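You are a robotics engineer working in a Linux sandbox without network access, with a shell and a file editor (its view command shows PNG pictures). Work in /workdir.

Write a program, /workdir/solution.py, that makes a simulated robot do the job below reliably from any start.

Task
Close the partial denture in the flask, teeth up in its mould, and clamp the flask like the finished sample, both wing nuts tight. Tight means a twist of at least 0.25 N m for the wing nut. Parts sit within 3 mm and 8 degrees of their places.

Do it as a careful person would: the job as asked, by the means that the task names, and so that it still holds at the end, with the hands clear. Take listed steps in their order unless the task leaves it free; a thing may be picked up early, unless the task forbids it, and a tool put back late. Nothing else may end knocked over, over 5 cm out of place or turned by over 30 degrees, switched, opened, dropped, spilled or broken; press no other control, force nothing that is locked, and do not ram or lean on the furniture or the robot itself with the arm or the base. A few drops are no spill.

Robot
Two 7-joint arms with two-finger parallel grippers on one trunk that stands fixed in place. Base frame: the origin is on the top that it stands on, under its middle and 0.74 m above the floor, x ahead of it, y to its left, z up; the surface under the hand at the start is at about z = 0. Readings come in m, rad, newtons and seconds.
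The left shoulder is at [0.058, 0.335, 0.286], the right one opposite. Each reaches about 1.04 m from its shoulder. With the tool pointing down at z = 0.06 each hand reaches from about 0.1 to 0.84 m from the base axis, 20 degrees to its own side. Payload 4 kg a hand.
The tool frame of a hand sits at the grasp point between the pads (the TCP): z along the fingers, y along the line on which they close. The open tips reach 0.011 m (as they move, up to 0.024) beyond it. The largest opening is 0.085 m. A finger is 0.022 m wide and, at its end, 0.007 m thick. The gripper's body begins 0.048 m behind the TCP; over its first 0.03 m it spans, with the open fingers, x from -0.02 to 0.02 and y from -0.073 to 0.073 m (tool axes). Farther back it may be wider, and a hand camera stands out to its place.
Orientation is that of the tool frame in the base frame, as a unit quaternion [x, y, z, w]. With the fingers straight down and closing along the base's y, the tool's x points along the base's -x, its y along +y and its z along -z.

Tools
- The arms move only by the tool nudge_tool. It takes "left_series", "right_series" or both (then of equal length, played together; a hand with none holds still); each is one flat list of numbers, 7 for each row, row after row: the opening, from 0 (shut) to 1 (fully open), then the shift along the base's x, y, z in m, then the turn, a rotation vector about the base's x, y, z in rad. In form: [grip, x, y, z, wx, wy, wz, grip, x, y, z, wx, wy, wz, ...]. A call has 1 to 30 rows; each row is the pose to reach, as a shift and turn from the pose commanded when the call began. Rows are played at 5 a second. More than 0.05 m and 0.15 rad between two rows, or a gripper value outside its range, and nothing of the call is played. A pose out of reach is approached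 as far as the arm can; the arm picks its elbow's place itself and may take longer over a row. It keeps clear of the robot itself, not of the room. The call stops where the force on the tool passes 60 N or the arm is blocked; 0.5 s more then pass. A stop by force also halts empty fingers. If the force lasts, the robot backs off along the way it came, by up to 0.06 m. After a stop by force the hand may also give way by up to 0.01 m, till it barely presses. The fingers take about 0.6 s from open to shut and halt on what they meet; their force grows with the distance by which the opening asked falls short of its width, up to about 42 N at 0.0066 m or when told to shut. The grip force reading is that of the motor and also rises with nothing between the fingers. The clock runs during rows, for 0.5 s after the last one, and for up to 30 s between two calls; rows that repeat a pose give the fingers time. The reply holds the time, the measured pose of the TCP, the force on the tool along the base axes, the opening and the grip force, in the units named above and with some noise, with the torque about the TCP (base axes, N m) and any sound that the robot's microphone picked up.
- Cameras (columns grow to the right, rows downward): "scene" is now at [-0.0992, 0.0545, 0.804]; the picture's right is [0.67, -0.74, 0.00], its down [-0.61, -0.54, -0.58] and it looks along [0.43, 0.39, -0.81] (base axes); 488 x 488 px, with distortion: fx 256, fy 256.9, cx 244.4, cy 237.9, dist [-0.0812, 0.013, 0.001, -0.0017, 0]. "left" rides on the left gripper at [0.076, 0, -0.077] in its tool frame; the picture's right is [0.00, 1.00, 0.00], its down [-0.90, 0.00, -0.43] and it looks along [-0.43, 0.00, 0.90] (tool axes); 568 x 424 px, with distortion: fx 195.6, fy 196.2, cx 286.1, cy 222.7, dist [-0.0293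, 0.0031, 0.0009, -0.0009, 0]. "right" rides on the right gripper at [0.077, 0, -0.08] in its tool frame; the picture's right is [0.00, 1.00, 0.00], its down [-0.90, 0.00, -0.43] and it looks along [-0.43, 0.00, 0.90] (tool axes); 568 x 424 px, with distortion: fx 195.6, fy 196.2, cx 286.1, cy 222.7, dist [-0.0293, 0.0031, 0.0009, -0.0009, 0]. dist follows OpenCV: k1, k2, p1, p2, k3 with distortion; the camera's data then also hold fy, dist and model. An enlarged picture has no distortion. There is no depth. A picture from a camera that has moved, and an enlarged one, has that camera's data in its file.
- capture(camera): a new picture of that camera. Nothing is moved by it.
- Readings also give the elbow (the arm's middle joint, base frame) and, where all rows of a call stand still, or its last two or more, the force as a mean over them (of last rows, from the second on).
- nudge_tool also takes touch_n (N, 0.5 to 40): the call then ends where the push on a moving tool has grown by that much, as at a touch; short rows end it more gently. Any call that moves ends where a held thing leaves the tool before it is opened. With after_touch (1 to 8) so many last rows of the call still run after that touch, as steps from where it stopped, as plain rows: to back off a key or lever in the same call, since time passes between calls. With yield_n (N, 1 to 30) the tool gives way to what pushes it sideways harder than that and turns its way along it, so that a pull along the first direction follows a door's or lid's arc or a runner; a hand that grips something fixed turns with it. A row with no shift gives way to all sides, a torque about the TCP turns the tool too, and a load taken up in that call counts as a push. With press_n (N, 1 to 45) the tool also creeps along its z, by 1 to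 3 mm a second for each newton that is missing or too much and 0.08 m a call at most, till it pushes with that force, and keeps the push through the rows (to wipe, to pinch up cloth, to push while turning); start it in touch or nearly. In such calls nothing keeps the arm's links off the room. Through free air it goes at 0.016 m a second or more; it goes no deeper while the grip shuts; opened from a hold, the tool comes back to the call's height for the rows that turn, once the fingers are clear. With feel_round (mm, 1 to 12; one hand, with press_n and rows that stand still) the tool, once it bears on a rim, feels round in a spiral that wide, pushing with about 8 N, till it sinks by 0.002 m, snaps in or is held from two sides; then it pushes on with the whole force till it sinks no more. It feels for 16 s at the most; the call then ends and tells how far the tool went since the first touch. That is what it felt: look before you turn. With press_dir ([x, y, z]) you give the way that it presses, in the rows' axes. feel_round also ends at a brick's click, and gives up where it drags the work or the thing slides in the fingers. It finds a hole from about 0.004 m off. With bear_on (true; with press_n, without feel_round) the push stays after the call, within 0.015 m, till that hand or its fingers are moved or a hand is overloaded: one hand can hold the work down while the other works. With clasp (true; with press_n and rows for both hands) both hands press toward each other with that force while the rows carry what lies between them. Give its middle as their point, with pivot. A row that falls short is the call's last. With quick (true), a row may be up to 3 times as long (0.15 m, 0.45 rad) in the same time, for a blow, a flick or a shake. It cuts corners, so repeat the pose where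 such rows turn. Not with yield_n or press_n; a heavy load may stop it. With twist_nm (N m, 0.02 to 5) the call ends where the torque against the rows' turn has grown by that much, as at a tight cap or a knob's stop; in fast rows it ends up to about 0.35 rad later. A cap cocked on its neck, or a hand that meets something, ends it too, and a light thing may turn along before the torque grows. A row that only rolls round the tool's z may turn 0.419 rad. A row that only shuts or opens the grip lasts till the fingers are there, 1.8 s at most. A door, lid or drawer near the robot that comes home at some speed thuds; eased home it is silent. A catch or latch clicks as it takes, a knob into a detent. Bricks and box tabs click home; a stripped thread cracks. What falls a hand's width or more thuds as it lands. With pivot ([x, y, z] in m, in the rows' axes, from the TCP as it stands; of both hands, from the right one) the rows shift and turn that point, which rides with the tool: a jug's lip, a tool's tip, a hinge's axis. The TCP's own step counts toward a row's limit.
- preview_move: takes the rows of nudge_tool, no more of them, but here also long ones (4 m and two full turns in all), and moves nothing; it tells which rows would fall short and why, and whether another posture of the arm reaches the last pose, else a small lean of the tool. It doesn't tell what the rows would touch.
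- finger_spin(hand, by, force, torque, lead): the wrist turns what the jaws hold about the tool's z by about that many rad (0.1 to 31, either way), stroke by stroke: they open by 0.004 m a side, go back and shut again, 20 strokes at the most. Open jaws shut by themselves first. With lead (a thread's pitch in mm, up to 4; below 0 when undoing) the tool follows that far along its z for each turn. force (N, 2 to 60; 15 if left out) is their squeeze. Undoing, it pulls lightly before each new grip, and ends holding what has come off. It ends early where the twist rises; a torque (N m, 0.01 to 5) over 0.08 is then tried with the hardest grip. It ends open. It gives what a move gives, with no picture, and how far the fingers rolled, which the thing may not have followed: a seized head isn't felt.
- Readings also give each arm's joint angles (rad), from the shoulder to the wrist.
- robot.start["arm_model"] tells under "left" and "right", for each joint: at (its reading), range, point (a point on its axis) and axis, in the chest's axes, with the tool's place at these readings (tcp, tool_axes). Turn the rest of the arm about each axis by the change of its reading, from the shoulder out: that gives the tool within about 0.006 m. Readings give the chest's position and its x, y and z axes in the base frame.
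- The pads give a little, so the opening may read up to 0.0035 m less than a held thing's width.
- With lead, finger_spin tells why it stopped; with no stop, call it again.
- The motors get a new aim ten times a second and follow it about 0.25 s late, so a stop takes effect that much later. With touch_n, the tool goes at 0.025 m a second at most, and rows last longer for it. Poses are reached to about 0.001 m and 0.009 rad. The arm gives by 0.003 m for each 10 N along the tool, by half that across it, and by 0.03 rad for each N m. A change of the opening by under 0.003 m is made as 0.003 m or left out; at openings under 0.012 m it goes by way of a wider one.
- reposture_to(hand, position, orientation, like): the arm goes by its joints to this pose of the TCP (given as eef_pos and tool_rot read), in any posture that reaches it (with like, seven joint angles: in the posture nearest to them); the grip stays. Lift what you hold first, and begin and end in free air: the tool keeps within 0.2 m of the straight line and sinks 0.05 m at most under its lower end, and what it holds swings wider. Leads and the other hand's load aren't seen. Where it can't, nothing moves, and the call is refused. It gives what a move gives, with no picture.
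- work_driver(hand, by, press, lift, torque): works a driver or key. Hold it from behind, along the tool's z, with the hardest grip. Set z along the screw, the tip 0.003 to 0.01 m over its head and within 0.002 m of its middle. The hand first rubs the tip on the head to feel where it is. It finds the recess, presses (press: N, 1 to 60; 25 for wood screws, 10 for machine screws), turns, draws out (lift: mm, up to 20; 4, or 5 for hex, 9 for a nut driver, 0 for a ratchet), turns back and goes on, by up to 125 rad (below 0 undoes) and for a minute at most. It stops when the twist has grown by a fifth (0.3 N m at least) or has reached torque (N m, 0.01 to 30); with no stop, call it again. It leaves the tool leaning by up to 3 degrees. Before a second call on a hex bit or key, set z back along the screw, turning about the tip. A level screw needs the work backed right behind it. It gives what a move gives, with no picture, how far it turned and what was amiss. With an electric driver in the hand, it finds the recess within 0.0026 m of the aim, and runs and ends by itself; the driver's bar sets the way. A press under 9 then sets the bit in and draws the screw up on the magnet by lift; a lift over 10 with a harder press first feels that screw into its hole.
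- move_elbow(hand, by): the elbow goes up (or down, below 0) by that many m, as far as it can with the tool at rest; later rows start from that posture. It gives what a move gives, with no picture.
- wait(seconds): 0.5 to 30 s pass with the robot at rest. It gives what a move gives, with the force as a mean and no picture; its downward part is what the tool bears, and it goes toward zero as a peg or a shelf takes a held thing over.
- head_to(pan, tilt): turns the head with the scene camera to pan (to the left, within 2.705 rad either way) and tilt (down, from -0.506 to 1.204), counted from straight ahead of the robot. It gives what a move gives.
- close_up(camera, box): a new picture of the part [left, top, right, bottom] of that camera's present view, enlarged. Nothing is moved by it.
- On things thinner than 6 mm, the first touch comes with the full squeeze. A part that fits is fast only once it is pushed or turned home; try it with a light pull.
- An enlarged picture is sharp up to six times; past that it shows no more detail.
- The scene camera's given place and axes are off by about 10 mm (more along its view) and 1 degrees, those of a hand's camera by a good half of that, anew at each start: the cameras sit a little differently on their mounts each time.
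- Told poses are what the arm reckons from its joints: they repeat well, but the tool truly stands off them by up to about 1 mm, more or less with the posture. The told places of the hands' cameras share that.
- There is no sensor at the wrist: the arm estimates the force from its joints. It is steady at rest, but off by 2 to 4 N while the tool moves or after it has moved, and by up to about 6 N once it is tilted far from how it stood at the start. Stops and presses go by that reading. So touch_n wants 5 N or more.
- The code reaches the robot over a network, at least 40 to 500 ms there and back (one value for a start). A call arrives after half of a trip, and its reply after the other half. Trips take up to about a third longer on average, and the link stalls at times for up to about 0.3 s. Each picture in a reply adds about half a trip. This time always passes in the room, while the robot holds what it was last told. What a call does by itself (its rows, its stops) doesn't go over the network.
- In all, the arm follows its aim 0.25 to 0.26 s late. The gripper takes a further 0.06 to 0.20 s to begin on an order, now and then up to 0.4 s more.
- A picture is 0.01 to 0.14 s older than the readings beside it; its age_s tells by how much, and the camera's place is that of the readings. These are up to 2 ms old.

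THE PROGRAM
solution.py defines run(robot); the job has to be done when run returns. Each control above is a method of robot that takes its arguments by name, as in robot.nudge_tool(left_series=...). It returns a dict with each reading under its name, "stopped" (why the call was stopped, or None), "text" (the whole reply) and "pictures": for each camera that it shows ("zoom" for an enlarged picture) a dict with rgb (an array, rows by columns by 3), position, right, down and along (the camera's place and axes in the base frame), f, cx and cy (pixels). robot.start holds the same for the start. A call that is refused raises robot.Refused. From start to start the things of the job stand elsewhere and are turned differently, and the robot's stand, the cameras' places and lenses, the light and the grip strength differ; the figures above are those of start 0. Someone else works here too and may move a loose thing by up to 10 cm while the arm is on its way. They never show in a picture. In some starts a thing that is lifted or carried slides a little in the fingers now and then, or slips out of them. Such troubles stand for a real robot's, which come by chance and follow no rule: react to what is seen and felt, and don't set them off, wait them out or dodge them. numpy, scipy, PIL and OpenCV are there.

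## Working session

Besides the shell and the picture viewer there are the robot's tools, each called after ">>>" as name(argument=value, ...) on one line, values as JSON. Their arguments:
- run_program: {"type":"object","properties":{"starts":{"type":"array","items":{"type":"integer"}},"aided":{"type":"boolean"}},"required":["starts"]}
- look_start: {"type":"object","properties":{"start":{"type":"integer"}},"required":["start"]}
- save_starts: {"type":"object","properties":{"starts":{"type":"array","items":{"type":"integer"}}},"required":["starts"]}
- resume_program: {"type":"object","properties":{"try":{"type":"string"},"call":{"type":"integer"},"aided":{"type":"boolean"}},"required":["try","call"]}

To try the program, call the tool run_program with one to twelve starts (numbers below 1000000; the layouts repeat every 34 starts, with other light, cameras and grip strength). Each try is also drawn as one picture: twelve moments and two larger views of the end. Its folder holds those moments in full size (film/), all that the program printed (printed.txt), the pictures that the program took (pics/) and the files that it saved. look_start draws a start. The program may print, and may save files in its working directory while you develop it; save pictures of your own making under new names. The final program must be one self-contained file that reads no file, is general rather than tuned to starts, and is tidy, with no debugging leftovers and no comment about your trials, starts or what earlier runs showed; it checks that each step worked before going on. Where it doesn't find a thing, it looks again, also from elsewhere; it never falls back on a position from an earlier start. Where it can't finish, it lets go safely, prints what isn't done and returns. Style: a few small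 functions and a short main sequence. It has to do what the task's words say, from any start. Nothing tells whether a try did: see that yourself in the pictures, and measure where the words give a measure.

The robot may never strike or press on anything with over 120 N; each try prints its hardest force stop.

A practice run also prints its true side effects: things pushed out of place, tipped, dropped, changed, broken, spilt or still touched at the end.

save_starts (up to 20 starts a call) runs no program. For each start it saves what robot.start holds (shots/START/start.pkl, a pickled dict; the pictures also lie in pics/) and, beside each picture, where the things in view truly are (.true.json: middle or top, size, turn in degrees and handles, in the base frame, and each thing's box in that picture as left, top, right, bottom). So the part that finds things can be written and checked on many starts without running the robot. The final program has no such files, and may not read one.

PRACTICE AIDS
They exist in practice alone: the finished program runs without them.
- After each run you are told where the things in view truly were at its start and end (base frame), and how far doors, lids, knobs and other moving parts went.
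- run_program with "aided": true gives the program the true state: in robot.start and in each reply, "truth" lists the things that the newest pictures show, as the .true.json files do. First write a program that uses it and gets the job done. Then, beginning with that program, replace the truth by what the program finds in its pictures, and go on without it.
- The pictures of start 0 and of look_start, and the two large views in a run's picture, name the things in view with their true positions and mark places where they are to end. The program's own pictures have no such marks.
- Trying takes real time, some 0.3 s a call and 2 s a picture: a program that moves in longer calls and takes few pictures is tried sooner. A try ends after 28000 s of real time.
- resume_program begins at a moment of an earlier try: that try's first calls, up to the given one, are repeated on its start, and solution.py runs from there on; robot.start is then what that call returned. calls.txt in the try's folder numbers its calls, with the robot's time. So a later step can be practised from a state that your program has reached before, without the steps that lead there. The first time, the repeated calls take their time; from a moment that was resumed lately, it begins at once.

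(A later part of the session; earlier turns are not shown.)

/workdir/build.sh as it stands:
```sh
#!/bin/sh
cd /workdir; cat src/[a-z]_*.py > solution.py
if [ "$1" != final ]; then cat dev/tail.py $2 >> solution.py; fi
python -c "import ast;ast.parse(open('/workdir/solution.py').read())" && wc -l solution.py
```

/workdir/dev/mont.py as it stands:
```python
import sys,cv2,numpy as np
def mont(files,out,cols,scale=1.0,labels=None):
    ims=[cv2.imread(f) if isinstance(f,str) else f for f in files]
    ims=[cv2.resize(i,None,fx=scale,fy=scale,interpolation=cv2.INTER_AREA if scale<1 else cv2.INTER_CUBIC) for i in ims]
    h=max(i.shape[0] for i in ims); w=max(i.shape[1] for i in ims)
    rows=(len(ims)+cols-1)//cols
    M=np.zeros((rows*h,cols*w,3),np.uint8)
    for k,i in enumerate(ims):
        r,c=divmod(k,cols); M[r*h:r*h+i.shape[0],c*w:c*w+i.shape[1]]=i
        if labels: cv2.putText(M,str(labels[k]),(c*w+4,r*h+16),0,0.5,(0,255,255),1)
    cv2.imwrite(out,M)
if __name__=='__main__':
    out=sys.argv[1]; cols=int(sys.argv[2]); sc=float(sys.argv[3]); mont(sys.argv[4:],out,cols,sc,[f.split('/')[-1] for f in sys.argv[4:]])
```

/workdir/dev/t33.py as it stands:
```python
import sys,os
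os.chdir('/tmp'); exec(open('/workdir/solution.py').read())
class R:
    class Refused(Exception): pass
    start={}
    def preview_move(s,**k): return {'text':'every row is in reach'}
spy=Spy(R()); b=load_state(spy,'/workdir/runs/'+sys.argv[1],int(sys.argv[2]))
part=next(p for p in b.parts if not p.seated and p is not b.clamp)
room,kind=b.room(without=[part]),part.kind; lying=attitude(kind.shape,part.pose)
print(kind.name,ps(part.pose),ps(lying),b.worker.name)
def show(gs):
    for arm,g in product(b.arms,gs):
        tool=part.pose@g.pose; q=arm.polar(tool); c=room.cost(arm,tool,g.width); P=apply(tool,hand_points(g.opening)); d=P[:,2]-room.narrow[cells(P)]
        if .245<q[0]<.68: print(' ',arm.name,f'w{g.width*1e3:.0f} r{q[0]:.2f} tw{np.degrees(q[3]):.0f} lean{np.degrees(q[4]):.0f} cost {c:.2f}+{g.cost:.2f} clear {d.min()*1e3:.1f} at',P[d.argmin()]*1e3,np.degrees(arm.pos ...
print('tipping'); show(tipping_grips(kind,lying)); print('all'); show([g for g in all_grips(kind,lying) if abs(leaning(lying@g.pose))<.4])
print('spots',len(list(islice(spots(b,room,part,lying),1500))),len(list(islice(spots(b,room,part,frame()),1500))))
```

>>> run_program(starts=[208,213,219,226,231,237,161,157], aided=true)

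```text
start 208: the program ran to its end; ended at 1011 s after 634 calls; force stops 0; side effects: none; picture: runs/048_start208/film.png
truly, at the start (base frame, m): flask clamp middle [0.364, 0.5, 0.047], turned 90.0 degrees; lower flask half middle [0.407, 0.652, 0.016], turned -6.0 degrees; partial denture middle [0.442, 0.47, 0.008], turned 159.0 degrees; flask ring middle [0.275, 0.664, 0.012], turned 45.0 degrees; flask lid middle [0.467, 0.384, 0.008], turned 25.0 degrees; pressure bar middle [0.276, 0.366, 0.005], turned 85.0 degrees; wing nut middle [0.258, 0.538, 0.009], turned -18.0 degrees; wing nut middle [0.34, 0.358, 0.009], turned -148.0 degrees; folded yellow t-shirt middle [0.352, -0.105, 0.031], turned 91.0 degrees; folded yellow t-shirt middle [0.349, -0.109, 0.01], turned 89.0 degrees
truly, at the end (base frame, m): flask clamp middle [0.364, 0.5, 0.047], turned 90.0 degrees; lower flask half middle [0.365, 0.499, 0.028], turned 90.0 degrees; partial denture middle [0.365, 0.5, 0.038], turned 91.0 degrees; flask ring middle [0.365, 0.5, 0.046], turned 90.0 degrees; flask lid middle [0.365, 0.5, 0.06], turned 89.0 degrees; pressure bar middle [0.364, 0.5, 0.072], turned 90.0 degrees; wing nut middle [0.258, 0.538, 0.009], turned -18.0 degrees; wing nut middle [0.364, 0.442, 0.095], turned 177.0 degrees; finished sample middle [0.104, 0.52, 0.049], turned 105.0 degrees; sample sign middle [-0.011, 0.52, 0.081], turned 90.0 degrees
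truly, parts that move: teal box right back ear turns from 90 (shut) to 0 (open) degrees: 0 at the start, 0 to 0 on the way, 0 at the end; teal box right lid wing turns from 90 (shut) to 0 (open) degrees: 0 at the start, 0 to 0 on the way, 0 at the end; teal box right side turns from 90 (shut) to 0 (open) degrees: -0 at the start, -0 to -0 on the way, -0 at the end; teal box back wall turns from 90 (shut) to 0 (open) degrees: -0 at the start, -0 to -0 on the way, -0 at the end; teal box right front ear turns from 90 (shut) to 0 (open) degrees: -0 at the start, -0 to -0 on the way, -0 at the end; teal box lid turns from 90 (shut) to 0 (open) degrees: 0 at the start, 0 to 0 on the way, 0 at the end
Trouble: the denture was dropped for a test
Trouble: no way was found to move the denture
Trouble: no way was found to move the denture
Trouble: not found: denture
Trouble: no way was found to move the denture
Trouble: the flask ring was dropped for a test
Trouble: the flask ring slipped out of the fingers
Trouble: the fingers did not close on the pressure bar
Trouble: the pressure bar is not where it was
Trouble: the pressure bar was dropped for a test
Trouble: the wing nut slipped out of the fingers
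Trouble: the wing nut was dropped for a test
The denture is closed in the flask, and both wing nuts are tight.

start 213: the program ran to its end; ended at 1069 s after 620 calls; force stops 0; side effects: none; picture: runs/048_start213/film.png
truly, at the start (base frame, m): flask clamp middle [0.423, -0.396, 0.047], turned 1.0 degrees; lower flask half middle [0.223, -0.029, 0.016], turned 103.0 degrees; partial denture middle [0.4, -0.629, 0.008], turned -155.0 degrees; flask ring middle [0.253, -0.435, 0.012], turned 36.0 degrees; flask lid middle [0.34, -0.261, 0.008], turned 130.0 degrees; pressure bar middle [0.141, -0.141, 0.005], turned -65.0 degrees; wing nut middle [0.309, -0.514, 0.009], turned -78.0 degrees; wing nut middle [0.178, -0.31, 0.009], turned 111.0 degrees; sample sign middle [0.517, -0.077, 0.081], turned -45.0 degrees; finished sample middle [0.436, -0.158, 0.049], turned -30.0 degrees; pumice tub middle [0.315, 0.16, 0.05], turned -25.0 degrees
truly, at the end (base frame, m): flask clamp middle [0.423, -0.396, 0.047], turned 1.0 degrees; lower flask half middle [0.422, -0.396, 0.028], turned 1.0 degrees; partial denture middle [0.422, -0.397, 0.038], turned 1.0 degrees; flask ring middle [0.422, -0.397, 0.046], turned -179.0 degrees; flask lid middle [0.423, -0.397, 0.06], turned -179.0 degrees; pressure bar middle [0.423, -0.396, 0.072], turned -180.0 degrees; wing nut middle [0.481, -0.396, 0.095], turned -88.0 degrees; wing nut middle [0.178, -0.31, 0.009], turned 111.0 degrees; mask box middle [0.262, 0.488, 0.04], turned 139.0 degrees
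truly, parts that move: teal box right side turns from 90 (shut) to 0 (open) degrees: -0 at the start, -0 to -0 on the way, -0 at the end; teal box inner wall turns from 90 (shut) to 0 (open) degrees: -0 at the start, -0 to -0 on the way, -0 at the end; teal box wall top turns from 90 (shut) to 0 (open) degrees: -0 at the start, -0 to -0 on the way, -0 at the end
Trouble: the lower flask half is not where it was
Trouble: the lower flask half was dropped for a test
Trouble: the denture was dropped for a test
Trouble: the denture was dropped for a test
Trouble: the denture is not where it was
Trouble: the denture is not where it was
Trouble: the flask lid was dropped for a test
Trouble: the pressure bar was dropped for a test
Trouble: the wing nut was dropped for a test
The denture is closed in the flask, and both wing nuts are tight.

start 219: the program ran to its end; ended at 888 s after 548 calls; force stops 0; side effects: none; picture: runs/048_start219/film.png
truly, at the start (base frame, m): flask clamp middle [0.264, 0.528, 0.047], turned 121.0 degrees; lower flask half middle [0.387, 0.331, 0.016], turned -55.0 degrees; partial denture middle [0.432, 0.646, 0.008], turned 148.0 degrees; flask ring middle [0.384, 0.722, 0.012], turned -87.0 degrees; flask lid middle [0.239, 0.346, 0.008], turned -165.0 degrees; pressure bar middle [0.149, 0.444, 0.005], turned 84.0 degrees; wing nut middle [0.256, 0.727, 0.009], turned -146.0 degrees; wing nut middle [0.176, 0.746, 0.009], turned 131.0 degrees; finished sample middle [0.004, 0.52, 0.049], turned 105.0 degrees; sample sign middle [-0.111, 0.52, 0.081], turned 90.0 degrees; folded yellow t-shirt middle [0.252, -0.105, 0.031], turned 91.0 degrees; gauze box middle [-0.146, 0.74, 0.03], turned 81.0 degrees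; folded yellow t-shirt middle [0.249, -0.109, 0.01], turned 89.0 degrees
truly, at the end (base frame, m): flask clamp middle [0.264, 0.528, 0.047], turned 121.0 degrees; lower flask half middle [0.264, 0.528, 0.028], turned -59.0 degrees; partial denture middle [0.264, 0.528, 0.038], turned -58.0 degrees; flask ring middle [0.265, 0.528, 0.046], turned -59.0 degrees; flask lid middle [0.265, 0.527, 0.06], turned -59.0 degrees; pressure bar middle [0.264, 0.527, 0.072], turned 121.0 degrees; wing nut middle [0.256, 0.727, 0.009], turned -146.0 degrees; wing nut middle [0.294, 0.479, 0.095], turned 32.0 degrees; finished sample middle [0.004, 0.52, 0.049], turned 105.0 degrees
truly, parts that move: teal box right back ear turns from 90 (shut) to 0 (open) degrees: 0 at the start, 0 to 0 on the way, 0 at the end; teal box right side turns from 90 (shut) to 0 (open) degrees: -0 at the start, -0 to -0 on the way, -0 at the end; teal box right lid wing turns from 90 (shut) to 0 (open) degrees: 0 at the start, 0 to 0 on the way, 0 at the end; teal box right front ear turns from 90 (shut) to 0 (open) degrees: -0 at the start, -0 to -0 on the way, -0 at the end
Trouble: the lower flask half was dropped for a test
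Trouble: the flask lid was dropped for a test
Trouble: the pressure bar was dropped for a test
Trouble: the fingers did not close on the wing nut
Trouble: the wing nut is not where it was
Trouble: the fingers did not close on the wing nut
Trouble: the wing nut lies otherwise than it seemed
Trouble: the wing nut was dropped for a test
The denture is closed in the flask, and both wing nuts are tight.

start 226: the program ran to its end; ended at 1383 s after 999 calls; force stops 0; side effects: none; picture: runs/048_start226/film.png
truly, at the start (base frame, m): flask clamp middle [0.398, 0.558, 0.047], turned -1.0 degrees; lower flask half middle [0.247, 0.505, 0.016], turned -44.0 degrees; partial denture middle [0.503, 0.324, 0.008], turned 154.0 degrees; flask ring middle [0.34, 0.791, 0.012], turned -85.0 degrees; flask lid middle [0.378, 0.357, 0.008], turned -54.0 degrees; pressure bar middle [0.244, 0.341, 0.005], turned 61.0 degrees; wing nut middle [0.514, 0.497, 0.009], turned 93.0 degrees; wing nut middle [0.256, 0.689, 0.009], turned -69.0 degrees; folded yellow t-shirt middle [0.352, -0.105, 0.031], turned 91.0 degrees; folded yellow t-shirt middle [0.349, -0.109, 0.01], turned 89.0 degrees; finished sample middle [0.104, 0.52, 0.049], turned 105.0 degrees
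truly, at the end (base frame, m): flask clamp middle [0.398, 0.558, 0.047], turned -1.0 degrees; lower flask half middle [0.397, 0.558, 0.028], turned -2.0 degrees; partial denture middle [0.398, 0.558, 0.038], turned -2.0 degrees; flask ring middle [0.397, 0.558, 0.046], turned 179.0 degrees; flask lid middle [0.398, 0.557, 0.06], turned -1.0 degrees; pressure bar middle [0.398, 0.558, 0.072], turned -1.0 degrees; wing nut middle [0.452, 0.542, 0.023], turned 106.0 degrees; wing nut middle [0.256, 0.689, 0.009], turned -69.0 degrees; finished sample middle [0.104, 0.52, 0.049], turned 105.0 degrees; sample sign middle [-0.011, 0.52, 0.081], turned 90.0 degrees
truly, parts that move: teal box right back ear turns from 90 (shut) to 0 (open) degrees: 0 at the start, 0 to 0 on the way, 0 at the end; teal box right lid wing turns from 90 (shut) to 0 (open) degrees: 0 at the start, 0 to 0 on the way, 0 at the end; teal box right side turns from 90 (shut) to 0 (open) degrees: -0 at the start, -0 to -0 on the way, -0 at the end; teal box right front ear turns from 90 (shut) to 0 (open) degrees: -0 at the start, -0 to -0 on the way, -0 at the end; teal box back wall turns from 90 (shut) to 0 (open) degrees: -0 at the start, -0 to -0 on the way, -0 at the end; teal box lid turns from 90 (shut) to 0 (open) degrees: 0 at the start, 0 to 0 on the way, 0 at the end
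Trouble: the lower flask half was dropped for a test
Trouble: the flask lid slipped out of the fingers
Trouble: the flask lid was dropped for a test
Trouble: the pressure bar was dropped for a test
Trouble: the wing nut slipped out of the fingers
Trouble: no way was found to move the wing nut
Trouble: no way was found to move the wing nut
Trouble: not found: wing nut
Trouble: no way was found to move the wing nut
Trouble: no way was found to move the wing nut
Trouble: not found: wing nut
Trouble: no way was found to move the wing nut
Trouble: no way was found to move the wing nut
Trouble: not found: wing nut
Stopped, as not found: wing nut. Not done: the wing nut is not in its place; the wing nut is not in its place

start 231: the program ran to its end; ended at 1780 s after 1007 calls; force stops 0; side effects: none; picture: runs/048_start231/film.png
truly, at the start (base frame, m): flask clamp middle [0.159, -0.102, 0.047], turned -84.0 degrees; lower flask half middle [0.012, 0.12, 0.016], turned -127.0 degrees; partial denture middle [0.039, -0.074, 0.008], turned 96.0 degrees; flask ring middle [0.04, -0.217, 0.012], turned -19.0 degrees; flask lid middle [0.152, 0.04, 0.008], turned -145.0 degrees; pressure bar middle [0.272, 0.022, 0.005], turned -102.0 degrees; wing nut middle [0.271, -0.231, 0.009], turned 42.0 degrees; wing nut middle [0.241, -0.328, 0.009], turned 55.0 degrees; sample sign middle [0.511, -0.12, 0.081], turned -90.0 degrees; gauze box middle [0.546, -0.34, 0.03], turned -99.0 degrees; finished sample middle [0.396, -0.12, 0.049], turned -75.0 degrees; pumice tub middle [0.536, 0.19, 0.05], turned -70.0 degrees
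truly, at the end (base frame, m): flask clamp middle [0.339, 0.217, 0.047], turned -100.0 degrees; lower flask half middle [0.339, 0.217, 0.028], turned -100.0 degrees; flask ring middle [0.339, 0.217, 0.046], turned 79.0 degrees; flask lid middle [0.339, 0.217, 0.06], turned 80.0 degrees; pressure bar middle [0.339, 0.218, 0.072], turned -100.0 degrees; wing nut middle [0.271, -0.231, 0.009], turned 42.0 degrees; wing nut middle [0.48, -0.399, 0.011], turned 85.0 degrees; folded yellow t-shirt middle [0.148, 0.505, 0.031], turned -89.0 degrees; folded yellow t-shirt middle [0.151, 0.509, 0.01], turned -91.0 degrees
Trouble: the lower flask half slipped out of the fingers
Trouble: the lower flask half was dropped for a test
Trouble: the denture was dropped for a test
Trouble: the denture was dropped for a test
Trouble: the left hand was held up on its way
Trouble: the left arm found no way to where it was needed
Trouble: the left arm found no way to where it was needed
Trouble: the flask ring was dropped for a test
Trouble: the flask lid was dropped for a test
Trouble: the wing nut was dropped for a test
Trouble: no way was found to move the wing nut
Trouble: no way was found to move the wing nut
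Trouble: no way was found to move the wing nut
Trouble: no way was found to move the wing nut
Trouble: no way was found to move the wing nut
Trouble: no way was found to move the wing nut
Trouble: no way was found to move the wing nut
Trouble: no way was found to move the wing nut
Trouble: no way was found to move the wing nut
Stopped, as no way was found to move the wing nut. Not done: the wing nut is not in its place; the wing nut is not in its place

start 237: the program ran to its end; ended at 1003 s after 593 calls; force stops 0; side effects: none; picture: runs/048_start237/film.png
truly, at the start (base frame, m): flask clamp middle [0.484, 0.32, 0.047], turned 112.0 degrees; lower flask half middle [0.498, 0.496, 0.016], turned -163.0 degrees; partial denture middle [0.311, 0.638, 0.008], turned 11.0 degrees; flask ring middle [0.361, 0.524, 0.012], turned 3.0 degrees; flask lid middle [0.348, 0.339, 0.008], turned -80.0 degrees; pressure bar middle [0.236, 0.45, 0.005], turned 123.0 degrees; wing nut middle [0.404, 0.443, 0.009], turned 156.0 degrees; wing nut middle [0.222, 0.624, 0.009], turned -74.0 degrees; folded yellow t-shirt middle [0.352, -0.105, 0.031], turned 91.0 degrees; folded yellow t-shirt middle [0.349, -0.109, 0.01], turned 89.0 degrees; finished sample middle [0.104, 0.52, 0.049], turned 105.0 degrees
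truly, at the end (base frame, m): flask clamp middle [0.483, 0.319, 0.047], turned 112.0 degrees; lower flask half middle [0.484, 0.32, 0.028], turned 112.0 degrees; partial denture middle [0.484, 0.32, 0.038], turned 112.0 degrees; flask ring middle [0.484, 0.319, 0.046], turned -68.0 degrees; flask lid middle [0.484, 0.319, 0.06], turned -67.0 degrees; pressure bar middle [0.484, 0.32, 0.072], turned 112.0 degrees; wing nut middle [0.404, 0.443, 0.009], turned 156.0 degrees; wing nut middle [0.461, 0.373, 0.095], turned -156.0 degrees; finished sample middle [0.104, 0.52, 0.049], turned 105.0 degrees; sample sign middle [-0.011, 0.52, 0.081], turned 90.0 degrees; gauze box middle [-0.046, 0.74, 0.03], turned 81.0 degrees
Trouble: the lower flask half was dropped for a test
Trouble: the lower flask half slipped out of the fingers
Trouble: the denture was dropped for a test
Trouble: the denture was dropped for a test
Trouble: the denture slipped out of the fingers
Trouble: the denture is not where it was
Trouble: the flask ring was dropped for a test
Trouble: the flask lid was dropped for a test
Trouble: the pressure bar was dropped for a test
Trouble: the wing nut was dropped for a test
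The denture is closed in the flask, and both wing nuts are tight.

start 161: the program ran to its end; ended at 1641 s after 1112 calls; force stops 0; side effects: none; picture: runs/048_start161/film.png
truly, at the start (base frame, m): flask clamp middle [0.285, 0.562, 0.047], turned -7.0 degrees; lower flask half middle [0.233, 0.329, 0.016], turned -1.0 degrees; partial denture middle [0.162, 0.561, 0.008], turned -46.0 degrees; flask ring middle [0.084, 0.665, 0.012], turned 155.0 degrees; flask lid middle [0.235, 0.434, 0.008], turned 10.0 degrees; pressure bar middle [0.146, 0.357, 0.005], turned 86.0 degrees; wing nut middle [0.36, 0.683, 0.009], turned 126.0 degrees; wing nut middle [0.112, 0.554, 0.009], turned 100.0 degrees; folded yellow t-shirt middle [0.202, -0.055, 0.031], turned 91.0 degrees; folded yellow t-shirt middle [0.199, -0.059, 0.01], turned 89.0 degrees; finished sample middle [-0.046, 0.57, 0.049], turned 105.0 degrees; gauze box middle [-0.196, 0.79, 0.03], turned 81.0 degrees; sample sign middle [-0.161, 0.57, 0.081], turned 90.0 degrees
truly, at the end (base frame, m): flask clamp middle [0.285, 0.562, 0.047], turned -6.0 degrees; lower flask half middle [0.285, 0.562, 0.028], turned -6.0 degrees; partial denture middle [0.285, 0.563, 0.038], turned -6.0 degrees; flask ring middle [0.285, 0.563, 0.046], turned 174.0 degrees; flask lid middle [0.284, 0.563, 0.06], turned -6.0 degrees; pressure bar middle [0.286, 0.562, 0.072], turned -7.0 degrees; wing nut middle [0.339, 0.608, 0.009], turned 173.0 degrees; wing nut middle [0.112, 0.554, 0.009], turned 100.0 degrees; finished sample middle [-0.046, 0.57, 0.049], turned 105.0 degrees
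Trouble: the lower flask half was dropped for a test
Trouble: the denture was dropped for a test
Trouble: the denture was dropped for a test
Trouble: the flask ring was dropped for a test
Trouble: the flask lid was dropped for a test
Trouble: the pressure bar was dropped for a test
Trouble: the wing nut was dropped for a test
Trouble: no way was found to move the wing nut
Trouble: no way was found to move the wing nut
Trouble: not found: wing nut
Trouble: no way was found to move the wing nut
Trouble: no way was found to move the wing nut
Trouble: not found: wing nut
Trouble: no way was found to move the wing nut
Trouble: no way was found to move the wing nut
Trouble: not found: wing nut
Stopped, as not found: wing nut. Not done: the wing nut is not in its place; the wing nut is not in its place

start 157: the program ran to its end; ended at 1266 s after 739 calls; force stops 0; side effects: none; picture: runs/048_start157/film.png
truly, at the start (base frame, m): flask clamp middle [0.441, 0.506, 0.047], turned -81.0 degrees; lower flask half middle [0.357, 0.325, 0.016], turned 51.0 degrees; partial denture middle [0.479, 0.34, 0.008], turned -129.0 degrees; flask ring middle [0.384, 0.679, 0.012], turned 61.0 degrees; flask lid middle [0.246, 0.532, 0.008], turned -57.0 degrees; pressure bar middle [0.219, 0.332, 0.005], turned 75.0 degrees; wing nut middle [0.498, 0.678, 0.009], turned -127.0 degrees; wing nut middle [0.197, 0.659, 0.009], turned 105.0 degrees; folded yellow t-shirt middle [0.352, -0.105, 0.031], turned 91.0 degrees; folded yellow t-shirt middle [0.349, -0.109, 0.01], turned 89.0 degrees; finished sample middle [0.104, 0.52, 0.049], turned 105.0 degrees
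truly, at the end (base frame, m): flask clamp middle [0.44, 0.506, 0.047], turned -81.0 degrees; lower flask half middle [0.441, 0.506, 0.028], turned 99.0 degrees; partial denture middle [0.441, 0.505, 0.04], turned 96.0 degrees; flask ring middle [0.384, 0.679, 0.012], turned 61.0 degrees; flask lid middle [0.246, 0.532, 0.008], turned -57.0 degrees; pressure bar middle [0.219, 0.332, 0.005], turned 75.0 degrees; wing nut middle [0.498, 0.678, 0.009], turned -127.0 degrees; wing nut middle [0.197, 0.659, 0.009], turned 105.0 degrees; finished sample middle [0.104, 0.52, 0.049], turned 105.0 degrees; sample sign middle [-0.011, 0.52, 0.081], turned 90.0 degrees
truly, parts that move: teal box right back ear turns from 90 (shut) to 0 (open) degrees: 0 at the start, 0 to 0 on the way, 0 at the end; teal box right lid wing turns from 90 (shut) to 0 (open) degrees: 0 at the start, 0 to 0 on the way, 0 at the end; teal box right side turns from 90 (shut) to 0 (open) degrees: -0 at the start, -0 to -0 on the way, -0 at the end; teal box right front ear turns from 90 (shut) to 0 (open) degrees: -0 at the start, -0 to -0 on the way, -0 at the end; teal box back wall turns from 90 (shut) to 0 (open) degrees: -0 at the start, -0 to -0 on the way, -0 at the end; teal box lid turns from 90 (shut) to 0 (open) degrees: 0 at the start, 0 to 0 on the way, 0 at the end
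Trouble: the lower flask half was dropped for a test
Trouble: the denture was dropped for a test
Trouble: no way was found to move the denture
Trouble: no way was found to move the denture
Trouble: not found: denture
Trouble: no way was found to move the denture
Trouble: no way was found to move the denture
Trouble: not found: denture
Trouble: no way was found to move the denture
Trouble: no way was found to move the denture
Trouble: not found: denture
Stopped, as not found: denture. Not done: the denture is not in its place; the flask ring is not in its place; the flask lid is not in its place; the pressure bar is not in its place; the wing nut is not in its place; the wing nut is not in its place
```

```bash
cd /workdir && ./build.sh dev && for s in 226 161 157 231 208; do echo "=== $s"; grep "DROP\|LOST\|ANY\|STATE\|PRINT\|MOVE" runs/048_start$s/log.txt | grep -B4 -m1 "no way was" | cut -c1-190; done
```

```text
2022 solution.py
=== 226
 584.0 LOST
 584.0 PRINT Trouble: the wing nut slipped out of the fingers
 610.5 ANY5 wing nut 4 956 0.70 [452.6 541.8 10.8 | -74.3 -1.7 0.0] err [ 0.5  0.1 -1.7] yaw 180 tilt 0 (real 1013s)
 610.5 STATE 383
 642.8 PRINT Trouble: no way was found to move the wing nut
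=== 161
 830.7 DROP wing nut 19 38 [327.6 641.6 27.2 | -174.8 -0.2 70.1]
 832.6 PRINT Trouble: the wing nut was dropped for a test
 852.9 ANY9 wing nut 4 974 0.91 [339.4 618.1 8.2 | -7.9 18.1 90.2] err [-1.  -0.3 -0.9] yaw 179 tilt 90 (real 1339s)
 852.9 STATE 496
 889.5 PRINT Trouble: no way was found to move the wing nut
=== 157
 239.3 DROP denture 23 26 [440.7 505.8 63.0 | 99.1 0.0 -0.1]
 242.4 PRINT Trouble: the denture was dropped for a test
 266.5 ANY2 denture 4 1076 0.79 [445.7 506.1 33.3 | 96.9 -3.7 -34.2] err [ 0.5  0.2 -0.4] yaw 1 tilt 31 (real 510s)
 266.5 STATE 144
 297.4 PRINT Trouble: no way was found to move the denture
=== 231
1005.1 PRINT Trouble: the wing nut was dropped for a test
1046.3 ANY7 wing nut 4 252 0.49 [255.1 -223.7 -1.7 | 51.8 -3.1 77.6] err [-7.9  0.8 -8.5] yaw 10 tilt 90 (real 1411s)
1121.8 ANY8 wing nut 4 622 0.76 [482.0 -399.7 -1.1 | 85.2 0.2 -1.4] err [ 1.7 -0.7 -1.6] yaw 0 tilt 0 (real 1494s)
1121.8 STATE 685
1153.8 PRINT Trouble: no way was found to move the wing nut
=== 208
 112.8 DROP denture 15 15 [364.0 499.4 112.2 | 90.1 0.2 -0.1]
 114.7 PRINT Trouble: the denture was dropped for a test
 133.7 ANY1 denture 4 1331 0.72 [370.2 499.5 32.6 | 91.6 4.8 -31.5] err [ 1.2 -0.1  1.1] yaw 1 tilt 0 (real 318s)
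 133.7 STATE 100
 166.4 PRINT Trouble: no way was found to move the denture
```

```bash
cd /workdir && for a in "226 383" "161 496" "157 144" "231 685"; do set -- $a; python dev/t33.py 048_start$1 $2 | cut -c1-130 | head -24; done; python dev/mont.py /tmp/m.png 1 0.7 runs/048_start226/any5.jpg runs/048_start161/any9.jpg runs/048_start157/any2.jpg runs/048_start231/any8.jpg; grep -n "def hand_points" -A28 src/a_geometry.py
```

```text
wing nut [452.6 541.8 10.8 | -74.3 -1.7 0.0] [0.0 0.0 0.0 | 0.0 0.0 0.0] left
tipping
  left w40 r0.45 tw-14 lean0 cost inf+0.64 clear -55.6 at [437.5 573.2  21.2] [-2.9 35.2 16.3]
  left w40 r0.45 tw166 lean-0 cost inf+0.64 clear -55.6 at [437.5 573.2  21.2] [  -2.9   35.2 -163.7]
  left w17 r0.45 tw76 lean-2 cost inf+0.67 clear -72.5 at [463.5 556.6  21.1] [ -2.9  34.8 -73.7]
  left w17 r0.45 tw-104 lean2 cost inf+0.67 clear -72.5 at [463.5 556.6  21.1] [ -2.9  34.8 106.3]
  left w40 r0.37 tw-17 lean15 cost inf+0.55 clear -57.0 at [439.5 573.7  19.8] [-32.9  11.   48.5]
  left w40 r0.53 tw168 lean15 cost inf+0.55 clear -73.6 at [449.3 568.1  20. ] [   1.6   58.7 -169.1]
  left w17 r0.44 tw87 lean13 cost inf+0.59 clear -75.7 at [464.3 553.5  17.9] [  24.7   33.3 -107.9]
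  left w17 r0.48 tw-114 lean17 cost inf+0.59 clear -75.3 at [463.8 555.3  18.3] [-21.9  44.9 130.6]
  left w40 r0.56 tw-11 lean-20 cost inf+0.55 clear -74.0 at [448.6 567.9  19.6] [ 2.4 66.2 10.1]
  left w40 r0.34 tw162 lean-20 cost inf+0.55 clear -57.5 at [440.2 573.9  19.3] [-91.6   7.7 -71.6]
  left w17 r0.49 tw63 lean-22 cost inf+0.58 clear -76.2 at [464.  554.7  17.4] [-25.9  49.2 -44. ]
  left w17 r0.44 tw-90 lean-18 cost inf+0.58 clear -75.1 at [464.2 554.1  18.5] [33.1 35.1 61.4]
  left w40 r0.29 tw-21 lean30 cost inf+0.57 clear -58.2 at [441.7 574.3  18.6] [-149.6   24.   169.8]
  left w40 r0.61 tw170 lean30 cost inf+0.57 clear -58.2 at [444.9 575.2  18.6] [   3.6   81.3 -170.9]
  left w17 r0.44 tw97 lean28 cost inf+0.61 clear -73.9 at [463.9 555.   19.7] [  45.6   41.2 -135.8]
  left w17 r0.51 tw-122 lean32 cost inf+0.61 clear -69.5 at [462.9 558.4  24.1] [-31.6  58.5 143.8]
  left w40 r0.67 tw171 lean45 cost inf+0.70 clear -58.9 at [442.6 574.5  17.9] [   5.3  104.2 -171.1]
  left w17 r0.45 tw106 lean43 cost inf+0.74 clear -71.9 at [463.7 555.8  21.7] [  55.2   53.4 -152. ]
  left w17 r0.55 tw-128 lean47 cost inf+0.74 clear -73.4 at [463.1 558.   20.2] [-37.1  73.1 150.7]
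  left w17 r0.47 tw112 lean58 cost inf+0.96 clear -68.6 at [463.6 556.   25. ] [  58.9   66.9 -160.9]
  left w17 r0.58 tw-131 lean62 cost inf+0.96 clear -75.8 at [463.4 556.7  17.8] [-41.4  87.7 153.8]
  left w40 r0.65 tw-9 lean-40 cost inf+0.65 clear -58.7 at [443.3 574.7  18.1] [ 4.7 96.4  8.8]
wing nut [339.4 618.1 8.5 | -7.9 18.1 90.0] [0.0 0.0 8.5 | 0.0 0.0 90.0] left
tipping
  left w40 r0.39 tw-121 lean-20 cost inf+1.15 clear -43.1 at [313.5 593.9  23.9] [50.5 35.1 78.2]
  left w40 r0.32 tw75 lean45 cost inf+0.82 clear -62.9 at [346.2 551.9  30.7] [  89.7   47.7 -158.6]
  left w40 r0.29 tw84 lean60 cost inf+0.60 clear -77.6 at [349.3 547.5  16. ] [  94.8   61.7 -178.1]
  left w40 r0.33 tw-108 lean-40 cost inf+0.78 clear -58.7 at [347.8 553.8  34.9] [85.1 43.4 30.4]
  left w40 r0.36 tw66 lean30 cost inf+1.85 clear -51.1 at [351.  558.7  42.5] [  70.6   36.9 -127.7]
all
  left w40 r0.46 tw48 lean-0 cost inf+0.00 clear -29.6 at [318.2 595.3  37.4] [ 16.8  46.3 -60.8]
  left w40 r0.54 tw38 lean-20 cost inf+0.00 clear -11.8 at [360.6 592.4  -0.1] [  1.   66.5 -42.2]
  left w40 r0.40 tw56 lean15 cost inf+0.00 clear -42.2 at [313.9 594.2  24.8] [ 40.3  36.3 -89.2]
  left w40 r0.46 tw-132 lean-0 cost inf+0.00 clear -29.6 at [318.2 595.3  37.4] [ 16.8  46.3 119.2]
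  left w40 r0.39 tw-121 lean-20 cost inf+0.00 clear -43.1 at [313.5 593.9  23.9] [50.5 35.1 78.2]
  left w40 r0.52 tw-140 lean15 cost inf+0.00 clear -12.6 at [360.4 592.9  -0.9] [  3.9  61.2 134.5]
  left w18 r0.46 tw-43 lean-18 cost inf+0.40 clear -60.7 at [328.  587.4   6.3] [16.8 47.  29.8]
  left w18 r0.54 tw-36 lean-38 cost inf+0.40 clear -57.5 at [326.5 587.6   9.5] [22.4 70.9 21.8]
  left w18 r0.41 tw-51 lean-3 cost inf+0.40 clear -57.5 at [325.1 587.8   9.5] [ 4.9 29.3 46.6]
  left w18 r0.46 tw137 lean18 cost inf+0.40 clear -60.7 at [328.  587.4   6.3] [  16.8   47.  -150.2]
  left w18 r0.39 tw126 lean-2 cost inf+0.40 clear -58.4 at [325.5 587.8   8.6] [  -3.8   24.1 -122.4]
  left w18 r0.52 tw143 lean33 cost inf+0.40 clear -58.5 at [326.7 587.6   8.5] [  21.3   65.  -157. ]
spots 802 1500
denture [445.7 506.1 33.3 | 96.9 -3.7 -34.2] [0.0 0.0 0.0 | 0.0 0.0 0.0] left
tipping
  left w10 r0.30 tw-135 lean11 cost inf+0.47 clear -5.1 at [425.1 513.6  28.9] [-105.5   32.7 -118.3]
  left w10 r0.32 tw42 lean-16 cost inf+0.46 clear -5.5 at [425.4 512.7  28.5] [-91.5  35.6  51.1]
  left w36 r0.31 tw159 lean-19 cost inf+0.61 clear -16.0 at [442.1 454.4  77.6] [-116.9    3.8  -42.5]
  left w36 r0.33 tw-19 lean14 cost inf+0.61 clear -16.1 at [445.3 454.8  77.5] [-8.7  7.7 27.7]
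  left w10 r0.37 tw-142 lean26 cost inf+0.49 clear -6.1 at [426.  511.   27.9] [ -71.7   44.4 -143.6]
  left w36 r0.39 tw164 lean-4 cost inf+0.64 clear -17.8 at [441.7 454.4  75.8] [   5.6   24.9 -168.8]
  left w10 r0.44 tw-145 lean41 cost inf+0.62 clear -19.9 at [428.9 557.   73.7] [ -55.7   60.7 -155.3]
  left w10 r0.29 tw109 lean49 cost inf+0.68 clear -22.9 at [445.5 460.3  70.7] [102.5  59.2 126.2]
  left w36 r0.47 tw167 lean11 cost inf+0.77 clear -18.9 at [451.  455.6  74.7] [   8.    48.6 -172.9]
  left w10 r0.51 tw-146 lean56 cost inf+0.86 clear -38.2 at [426.4 561.6  55.4] [ -48.1   78.  -161.7]
  left w10 r0.42 tw35 lean-36 cost inf+0.57 clear -16.4 at [426.7 554.5  77.2] [-59.8  55.1  27.7]
  left w10 r0.34 tw114 lean64 cost inf+0.92 clear -41.6 at [443.9 457.6  52. ] [ 83.   68.2 136.2]
  left w10 r0.27 tw-74 lean-44 cost inf+0.63 clear -6.4 at [426.2 511.2  27.6] [110.8  57.1 -57.1]
  left w36 r0.55 tw168 lean26 cost inf+0.98 clear -16.8 at [450.3 455.4  76.8] [   8.8   70.4 -174.1]
  left w36 r0.44 tw-14 lean-6 cost inf+0.71 clear -18.2 at [447.9 455.2  75.4] [ 7.6 40.9  7.9]
  right w10 r0.65 tw30 lean49 cost inf+0.68 clear -22.9 at [445.5 460.3  70.7] [-148.9    6.5 -167. ]
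  right w10 r0.63 tw35 lean64 cost inf+0.92 clear -41.6 at [443.9 457.6  52. ] [-139.6   29.4 -172.2]
  right w10 r0.66 tw-152 lean-44 cost inf+0.63 clear -6.4 at [426.2 511.2  27.6] [  42.7    2.2 -179.7]
all
  left w10 r0.30 tw-135 lean11 cost inf+0.00 clear -5.1 at [425.1 513.6  28.9] [-105.5   32.7 -118.3]
  left w10 r0.32 tw42 lean-16 cost inf+0.00 clear -5.5 at [425.4 512.7  28.5] [-91.5  35.6  51.1]
  left w36 r0.31 tw159 lean-19 cost inf+0.40 clear -16.0 at [442.1 454.4  77.6] [-116.9    3.8  -42.5]
wing nut [482.0 -399.7 0.0 | 85.2 0.0 0.0] [0.0 0.0 0.0 | 0.0 0.0 0.0] left
tipping
  left w17 r0.67 tw-46 lean45 cost inf+0.74 clear -177.3 at [ 467.4 -400.2    2.7] [-56.6  37.6  86.6]
  left w17 r0.63 tw-49 lean60 cost inf+0.96 clear -177.7 at [ 467.8 -396.     2.3] [-92.6  41.2 123.8]
  right w40 r0.43 tw-175 lean-0 cost inf+0.64 clear -168.6 at [ 490.1 -374.3   11.4] [  -0.    30.7 -175.4]
  right w40 r0.43 tw5 lean-0 cost inf+0.64 clear -168.6 at [ 478.2 -373.3   11.4] [ 0.  30.7  4.6]
  right w17 r0.43 tw-85 lean-0 cost inf+0.67 clear -174.4 at [ 468.  -392.6    5.6] [ -0.   30.3 -85.4]
  right w17 r0.43 tw95 lean-0 cost inf+0.67 clear -174.4 at [ 495.9 -406.9    5.6] [ 0.  30.3 94.6]
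  right w40 r0.51 tw-176 lean15 cost inf+0.55 clear -170.0 at [ 488.1 -374.2   10. ] [   1.2   54.9 -177. ]
  right w40 r0.34 tw6 lean15 cost inf+0.55 clear -170.0 at [ 480.2 -373.5   10. ] [-22.9   3.8  28.4]
  right w17 r0.43 tw-97 lean15 cost inf+0.59 clear -175.8 at [ 467.8 -394.9    4.2] [  27.6   33.7 -120.3]
  right w17 r0.44 tw106 lean15 cost inf+0.59 clear -175.8 at [ 496.1 -404.6    4.2] [-24.4  37.2 125.9]
  right w40 r0.32 tw-174 lean-20 cost inf+0.55 clear -170.4 at [ 481.  -373.6    9.6] [-162.4    7.   -11.7]
  right w40 r0.54 tw4 lean-20 cost inf+0.55 clear -170.4 at [ 487.4 -374.1    9.6] [ 1.4 62.5  2.8]
  right w17 r0.45 tw-71 lean-20 cost inf+0.58 clear -176.2 at [ 467.3 -401.3    3.8] [-29.6  41.  -46.9]
  right w17 r0.43 tw80 lean-20 cost inf+0.58 clear -176.2 at [ 496.7 -398.2    3.8] [34.1 36.9 50.7]
  right w40 r0.59 tw-177 lean30 cost inf+0.57 clear -171.2 at [ 485.8 -374.     8.8] [   1.7   77.6 -177.5]
  right w40 r0.27 tw7 lean30 cost inf+0.57 clear -171.2 at [ 482.5 -373.7    8.8] [-172.6   29.9  180. ]
  right w17 r0.45 tw-107 lean30 cost inf+0.61 clear -176.8 at [ 467.6 -397.5    3.2] [  43.    44.6 -142.6]
  right w17 r0.47 tw115 lean30 cost inf+0.61 clear -176.8 at [ 496.4 -402.     3.2] [-36.6  49.7 143.7]
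  right w40 r0.66 tw-177 lean45 cost inf+0.70 clear -171.9 at [ 483.4 -373.8    8.1] [   2.2  100.2 -177.5]
  right w17 r0.47 tw-115 lean45 cost inf+0.74 clear -177.3 at [ 467.4 -400.2    2.7] [  49.3   58.  -154.5]
  right w17 r0.50 tw122 lean45 cost inf+0.74 clear -177.3 at [ 496.6 -399.3    2.7] [-42.1  63.7 153. ]
  right w17 r0.49 tw-120 lean60 cost inf+0.96 clear -177.7 at [ 467.8 -396.     2.3] [  52.1   71.9 -160.8]
248:def hand_points(width):
249-    """Points on the fingers, the gripper's body, what is mounted on it and the wrist, in the tool frame."""
250-    y, tip = 500 * width, 1000 * fingertip(width)
251-    finger = [(x, y + out, tip - back) for x, back in ((-6, 0), (6, 0), *product((-11, 11), (5, 15, 25, 35)))
252-              for out in (0, 8)]
253-    links = [(x, k * (y + out), tip - back) for x in (-20, -10, 0, 10, 20)
254-             for out, back in ((24, 42), (31, 58), (31, 78)) for k in (np.linspace(0, 1, 8) if back > 50 else (0.6, 0.8, 1))]
255-    body = [(*p, -back) for back in range(85, 360, 15) for p in circle(38 if back < 170 else 48)]
256-    camera = [(*(p + (81, 0)), -88 + 30 * np.sin(up)) for up in np.linspace(-1.4, 1.4, 9)
257-              for p in circle(30 * np.cos(up))]
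258-    boxes = [*product((-32, -43, -55), (5, 16), range(-122, -76, 15)),
259-             *product((50, 63, 77), range(0, 50, 12), (-128, -158))]
260-    side = np.array(finger + links + boxes)
261-    return np.vstack([side, side * (1, -1, 1), body, camera]) / 1000
```

View /tmp/m.png

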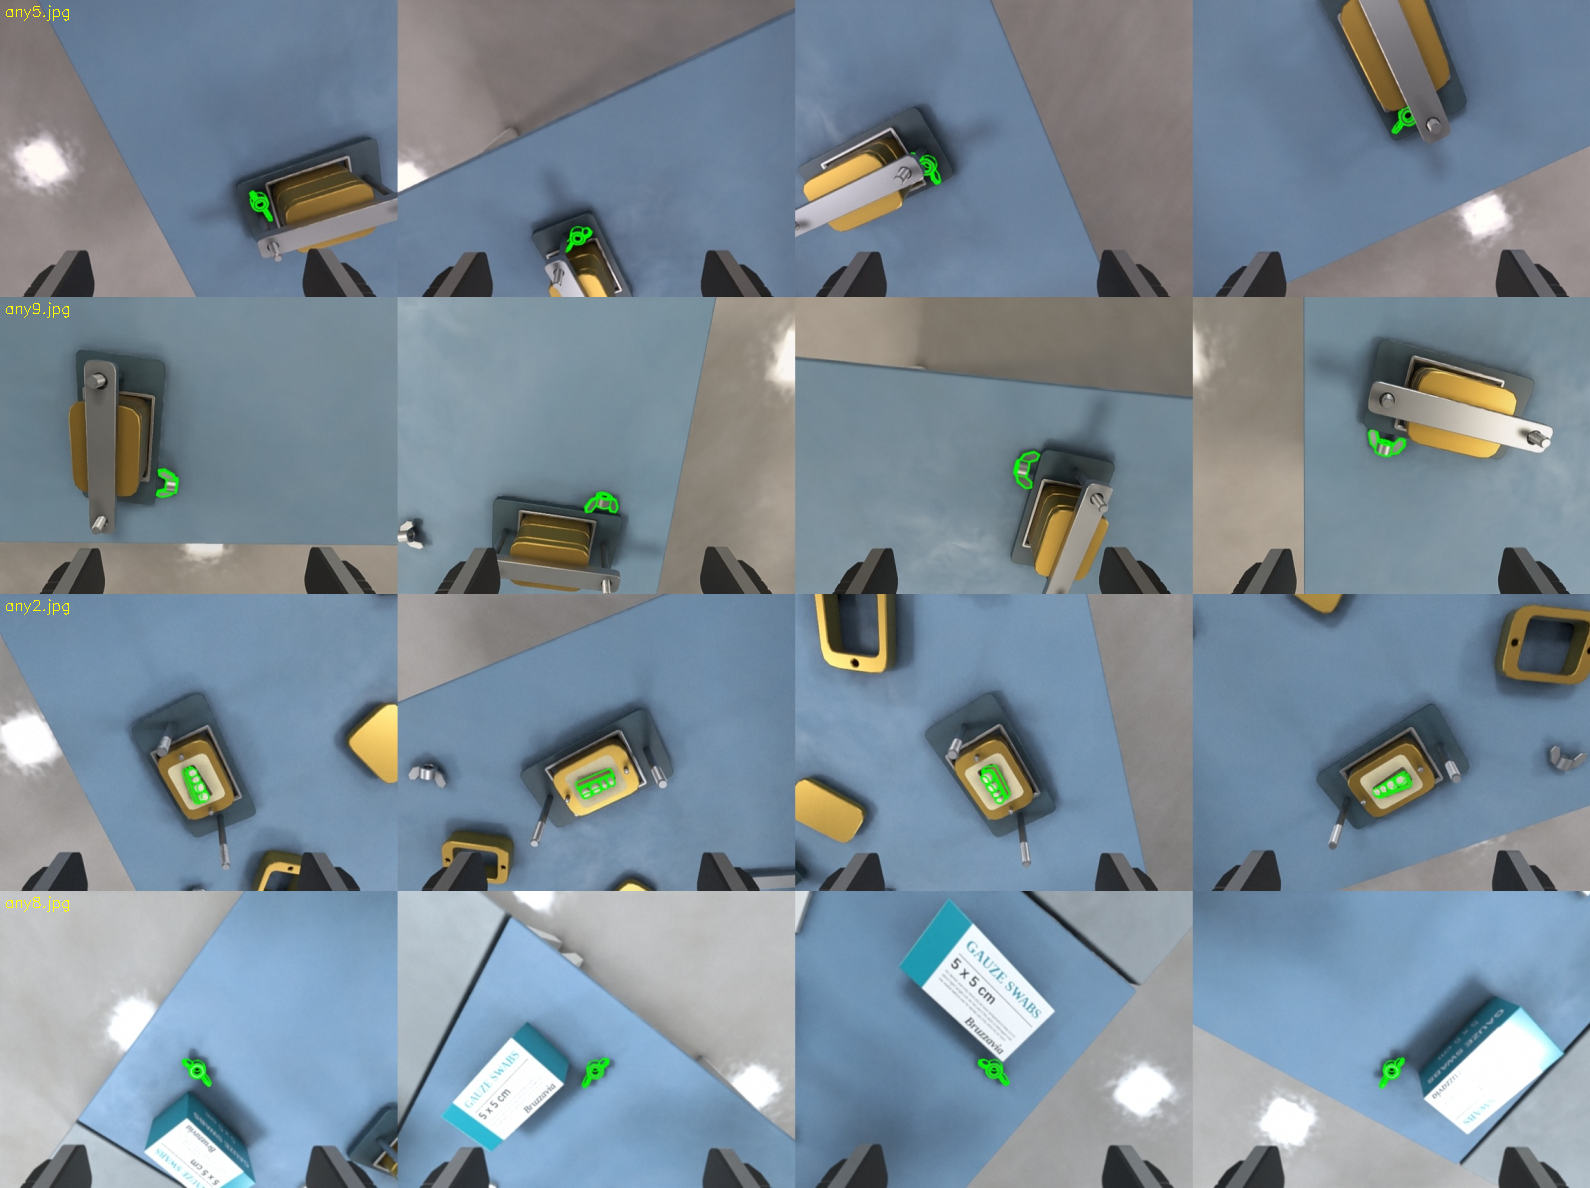

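```bash
cd /workdir && grep -n "def nut_faces" -A12 src/a_geometry.py; grep -n "def denture_faces" -A12 src/a_geometry.py; sed -n 20,100p src/a_geometry.py | grep -v '^$'
```

```text
205:def nut_faces():
206-    faces = lathe(0, (7.9, 0), (8.5, 0.6), (8.5, 11.4), (7.9, 12), (5.2, 12), (4.3, 11.1), (4.3, 0.9), (5.2, 0),
207-                  (7.9, 0))
208-    rim = np.array([(8.3, 1.8), (15, 5), (20, 15), (18, 21), (12, 20), (7.6, 12)])
209-    side = np.array([(8.3, 2.7), (14.4, 5.6), (19.1, 15), (17.4, 20.1), (12.5, 19.3), (8.3, 11.6)])
210-    wing = loft((side, -1.7), (rim, -0.9), (rim, 0.9), (side, 1.7), foot=True, top=True)
211-    return faces + [f[:, [0, 2, 1]] * (s, -s, 1) for s in (1, -1) for f in wing]
212-
213-
214-def stack_faces(count):
215-    """The clamp with so many parts in their places."""
216-    layers = [(clamp_faces, 0, 0), (lower_faces, 0, 12), (denture_faces, 0, 30), (ring_faces, 0, 34),
217-              (lid_faces, 0, 52), (bar_faces, 0, 67), (nut_faces, -58, 77), (nut_faces, 58, 77)]
179:def denture_faces():
180-    gum = oblong(18.05, 7.65, 2.65, 4.65)
181-    faces = loft((gum, 0.3), (gum, 6), (oblong(16.8, 6.4, 2.15, 3.4), 7.2), foot=True, top=True)
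182-    for x, a, b in ((-14, 3.3, 3.95), (-7, 3.3, 3.95), (1.8, 5.25, 4.9), (12.2, 5.25, 4.9)):
183-        tooth = oblong(a, b, 0.95 * min(a, b), steps=4)
184-        faces += loft(*[(k * tooth + (x, 0), z) for k, z in
185-                        ((0.94, 7.2), (1, 9.8), (0.97, 12.2), (0.84, 14.1), (0.6, 14.9), (0.2, 15.1))], top=True)
186-    return faces
187-
188-
189-def ring_faces():
190-    window, mouth = oblong(26, 21, 7), oblong(26.8, 21.8, 7.5)
191-    faces = loft((mouth, 0), *flask_wall(0, 24), (mouth, 24), (window, 23.2), (window, 0.8), (mouth, 0))
    """A step did not work out; it may be tried again."""
class Blocked(Trouble):
    """A hand has met something."""
class NoWay(Trouble):
    """An arm cannot get to a place from where it is."""
# ---------------------------------------------------------------- poses
def frame(place=(0, 0, 0), turn=(0, 0, 0)):
    pose = np.eye(4)
    pose[:3, 3], pose[:3, :3] = place, Rot.from_rotvec(turn).as_matrix()
    return pose
def flat(x, y, yaw, z=0.0):
    return frame((x, y, z), (0, 0, yaw))
def down(place, yaw, lean=0.0):
    """The tool pointing down; a positive lean turns it about its closing line, camera uppermost."""
    return frame(place, (0, 0, yaw)) @ frame(turn=(0, np.pi + lean, 0))
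def shifted(pose, step):
    return frame(step) @ pose
def raised(pose, height):
    return shifted(pose, (0, 0, height))
def apply(pose, points):
    return np.asarray(points) @ pose[:3, :3].T + pose[:3, 3]
def change(a, b):
    """The shift and the rotation vector, in base axes, that take pose a to pose b."""
    return np.r_[b[:3, 3] - a[:3, 3], Rot.from_matrix(b[:3, :3] @ a[:3, :3].T).as_rotvec()]
def changed(pose, by):
    return frame(pose[:3, 3] + by[:3], by[3:]) @ frame(-pose[:3, 3]) @ pose
def heading(pose):
    return np.arctan2(-pose[0, 1], pose[1, 1])
def leaning(tool):
    return np.arctan2(tool[2, 0], -tool[2, 2])
def levelled(pose, height=0.0):
    return flat(*pose[:2, 3], heading(pose), height)
def upright(pose):
    return pose[2, 2] > 0.8
def stands(pose):
    return pose[2, 2] > 0.9995 and pose[2, 3] < 0.003
def wrap(angle):
    return (angle + np.pi) % (2 * np.pi) - np.pi
def unit(v):
    return v / np.maximum(norm(v, axis=-1, keepdims=True), 1e-12)
HALF_TURN = flat(0, 0, np.pi)
# ---------------------------------------------------------------- shapes
```

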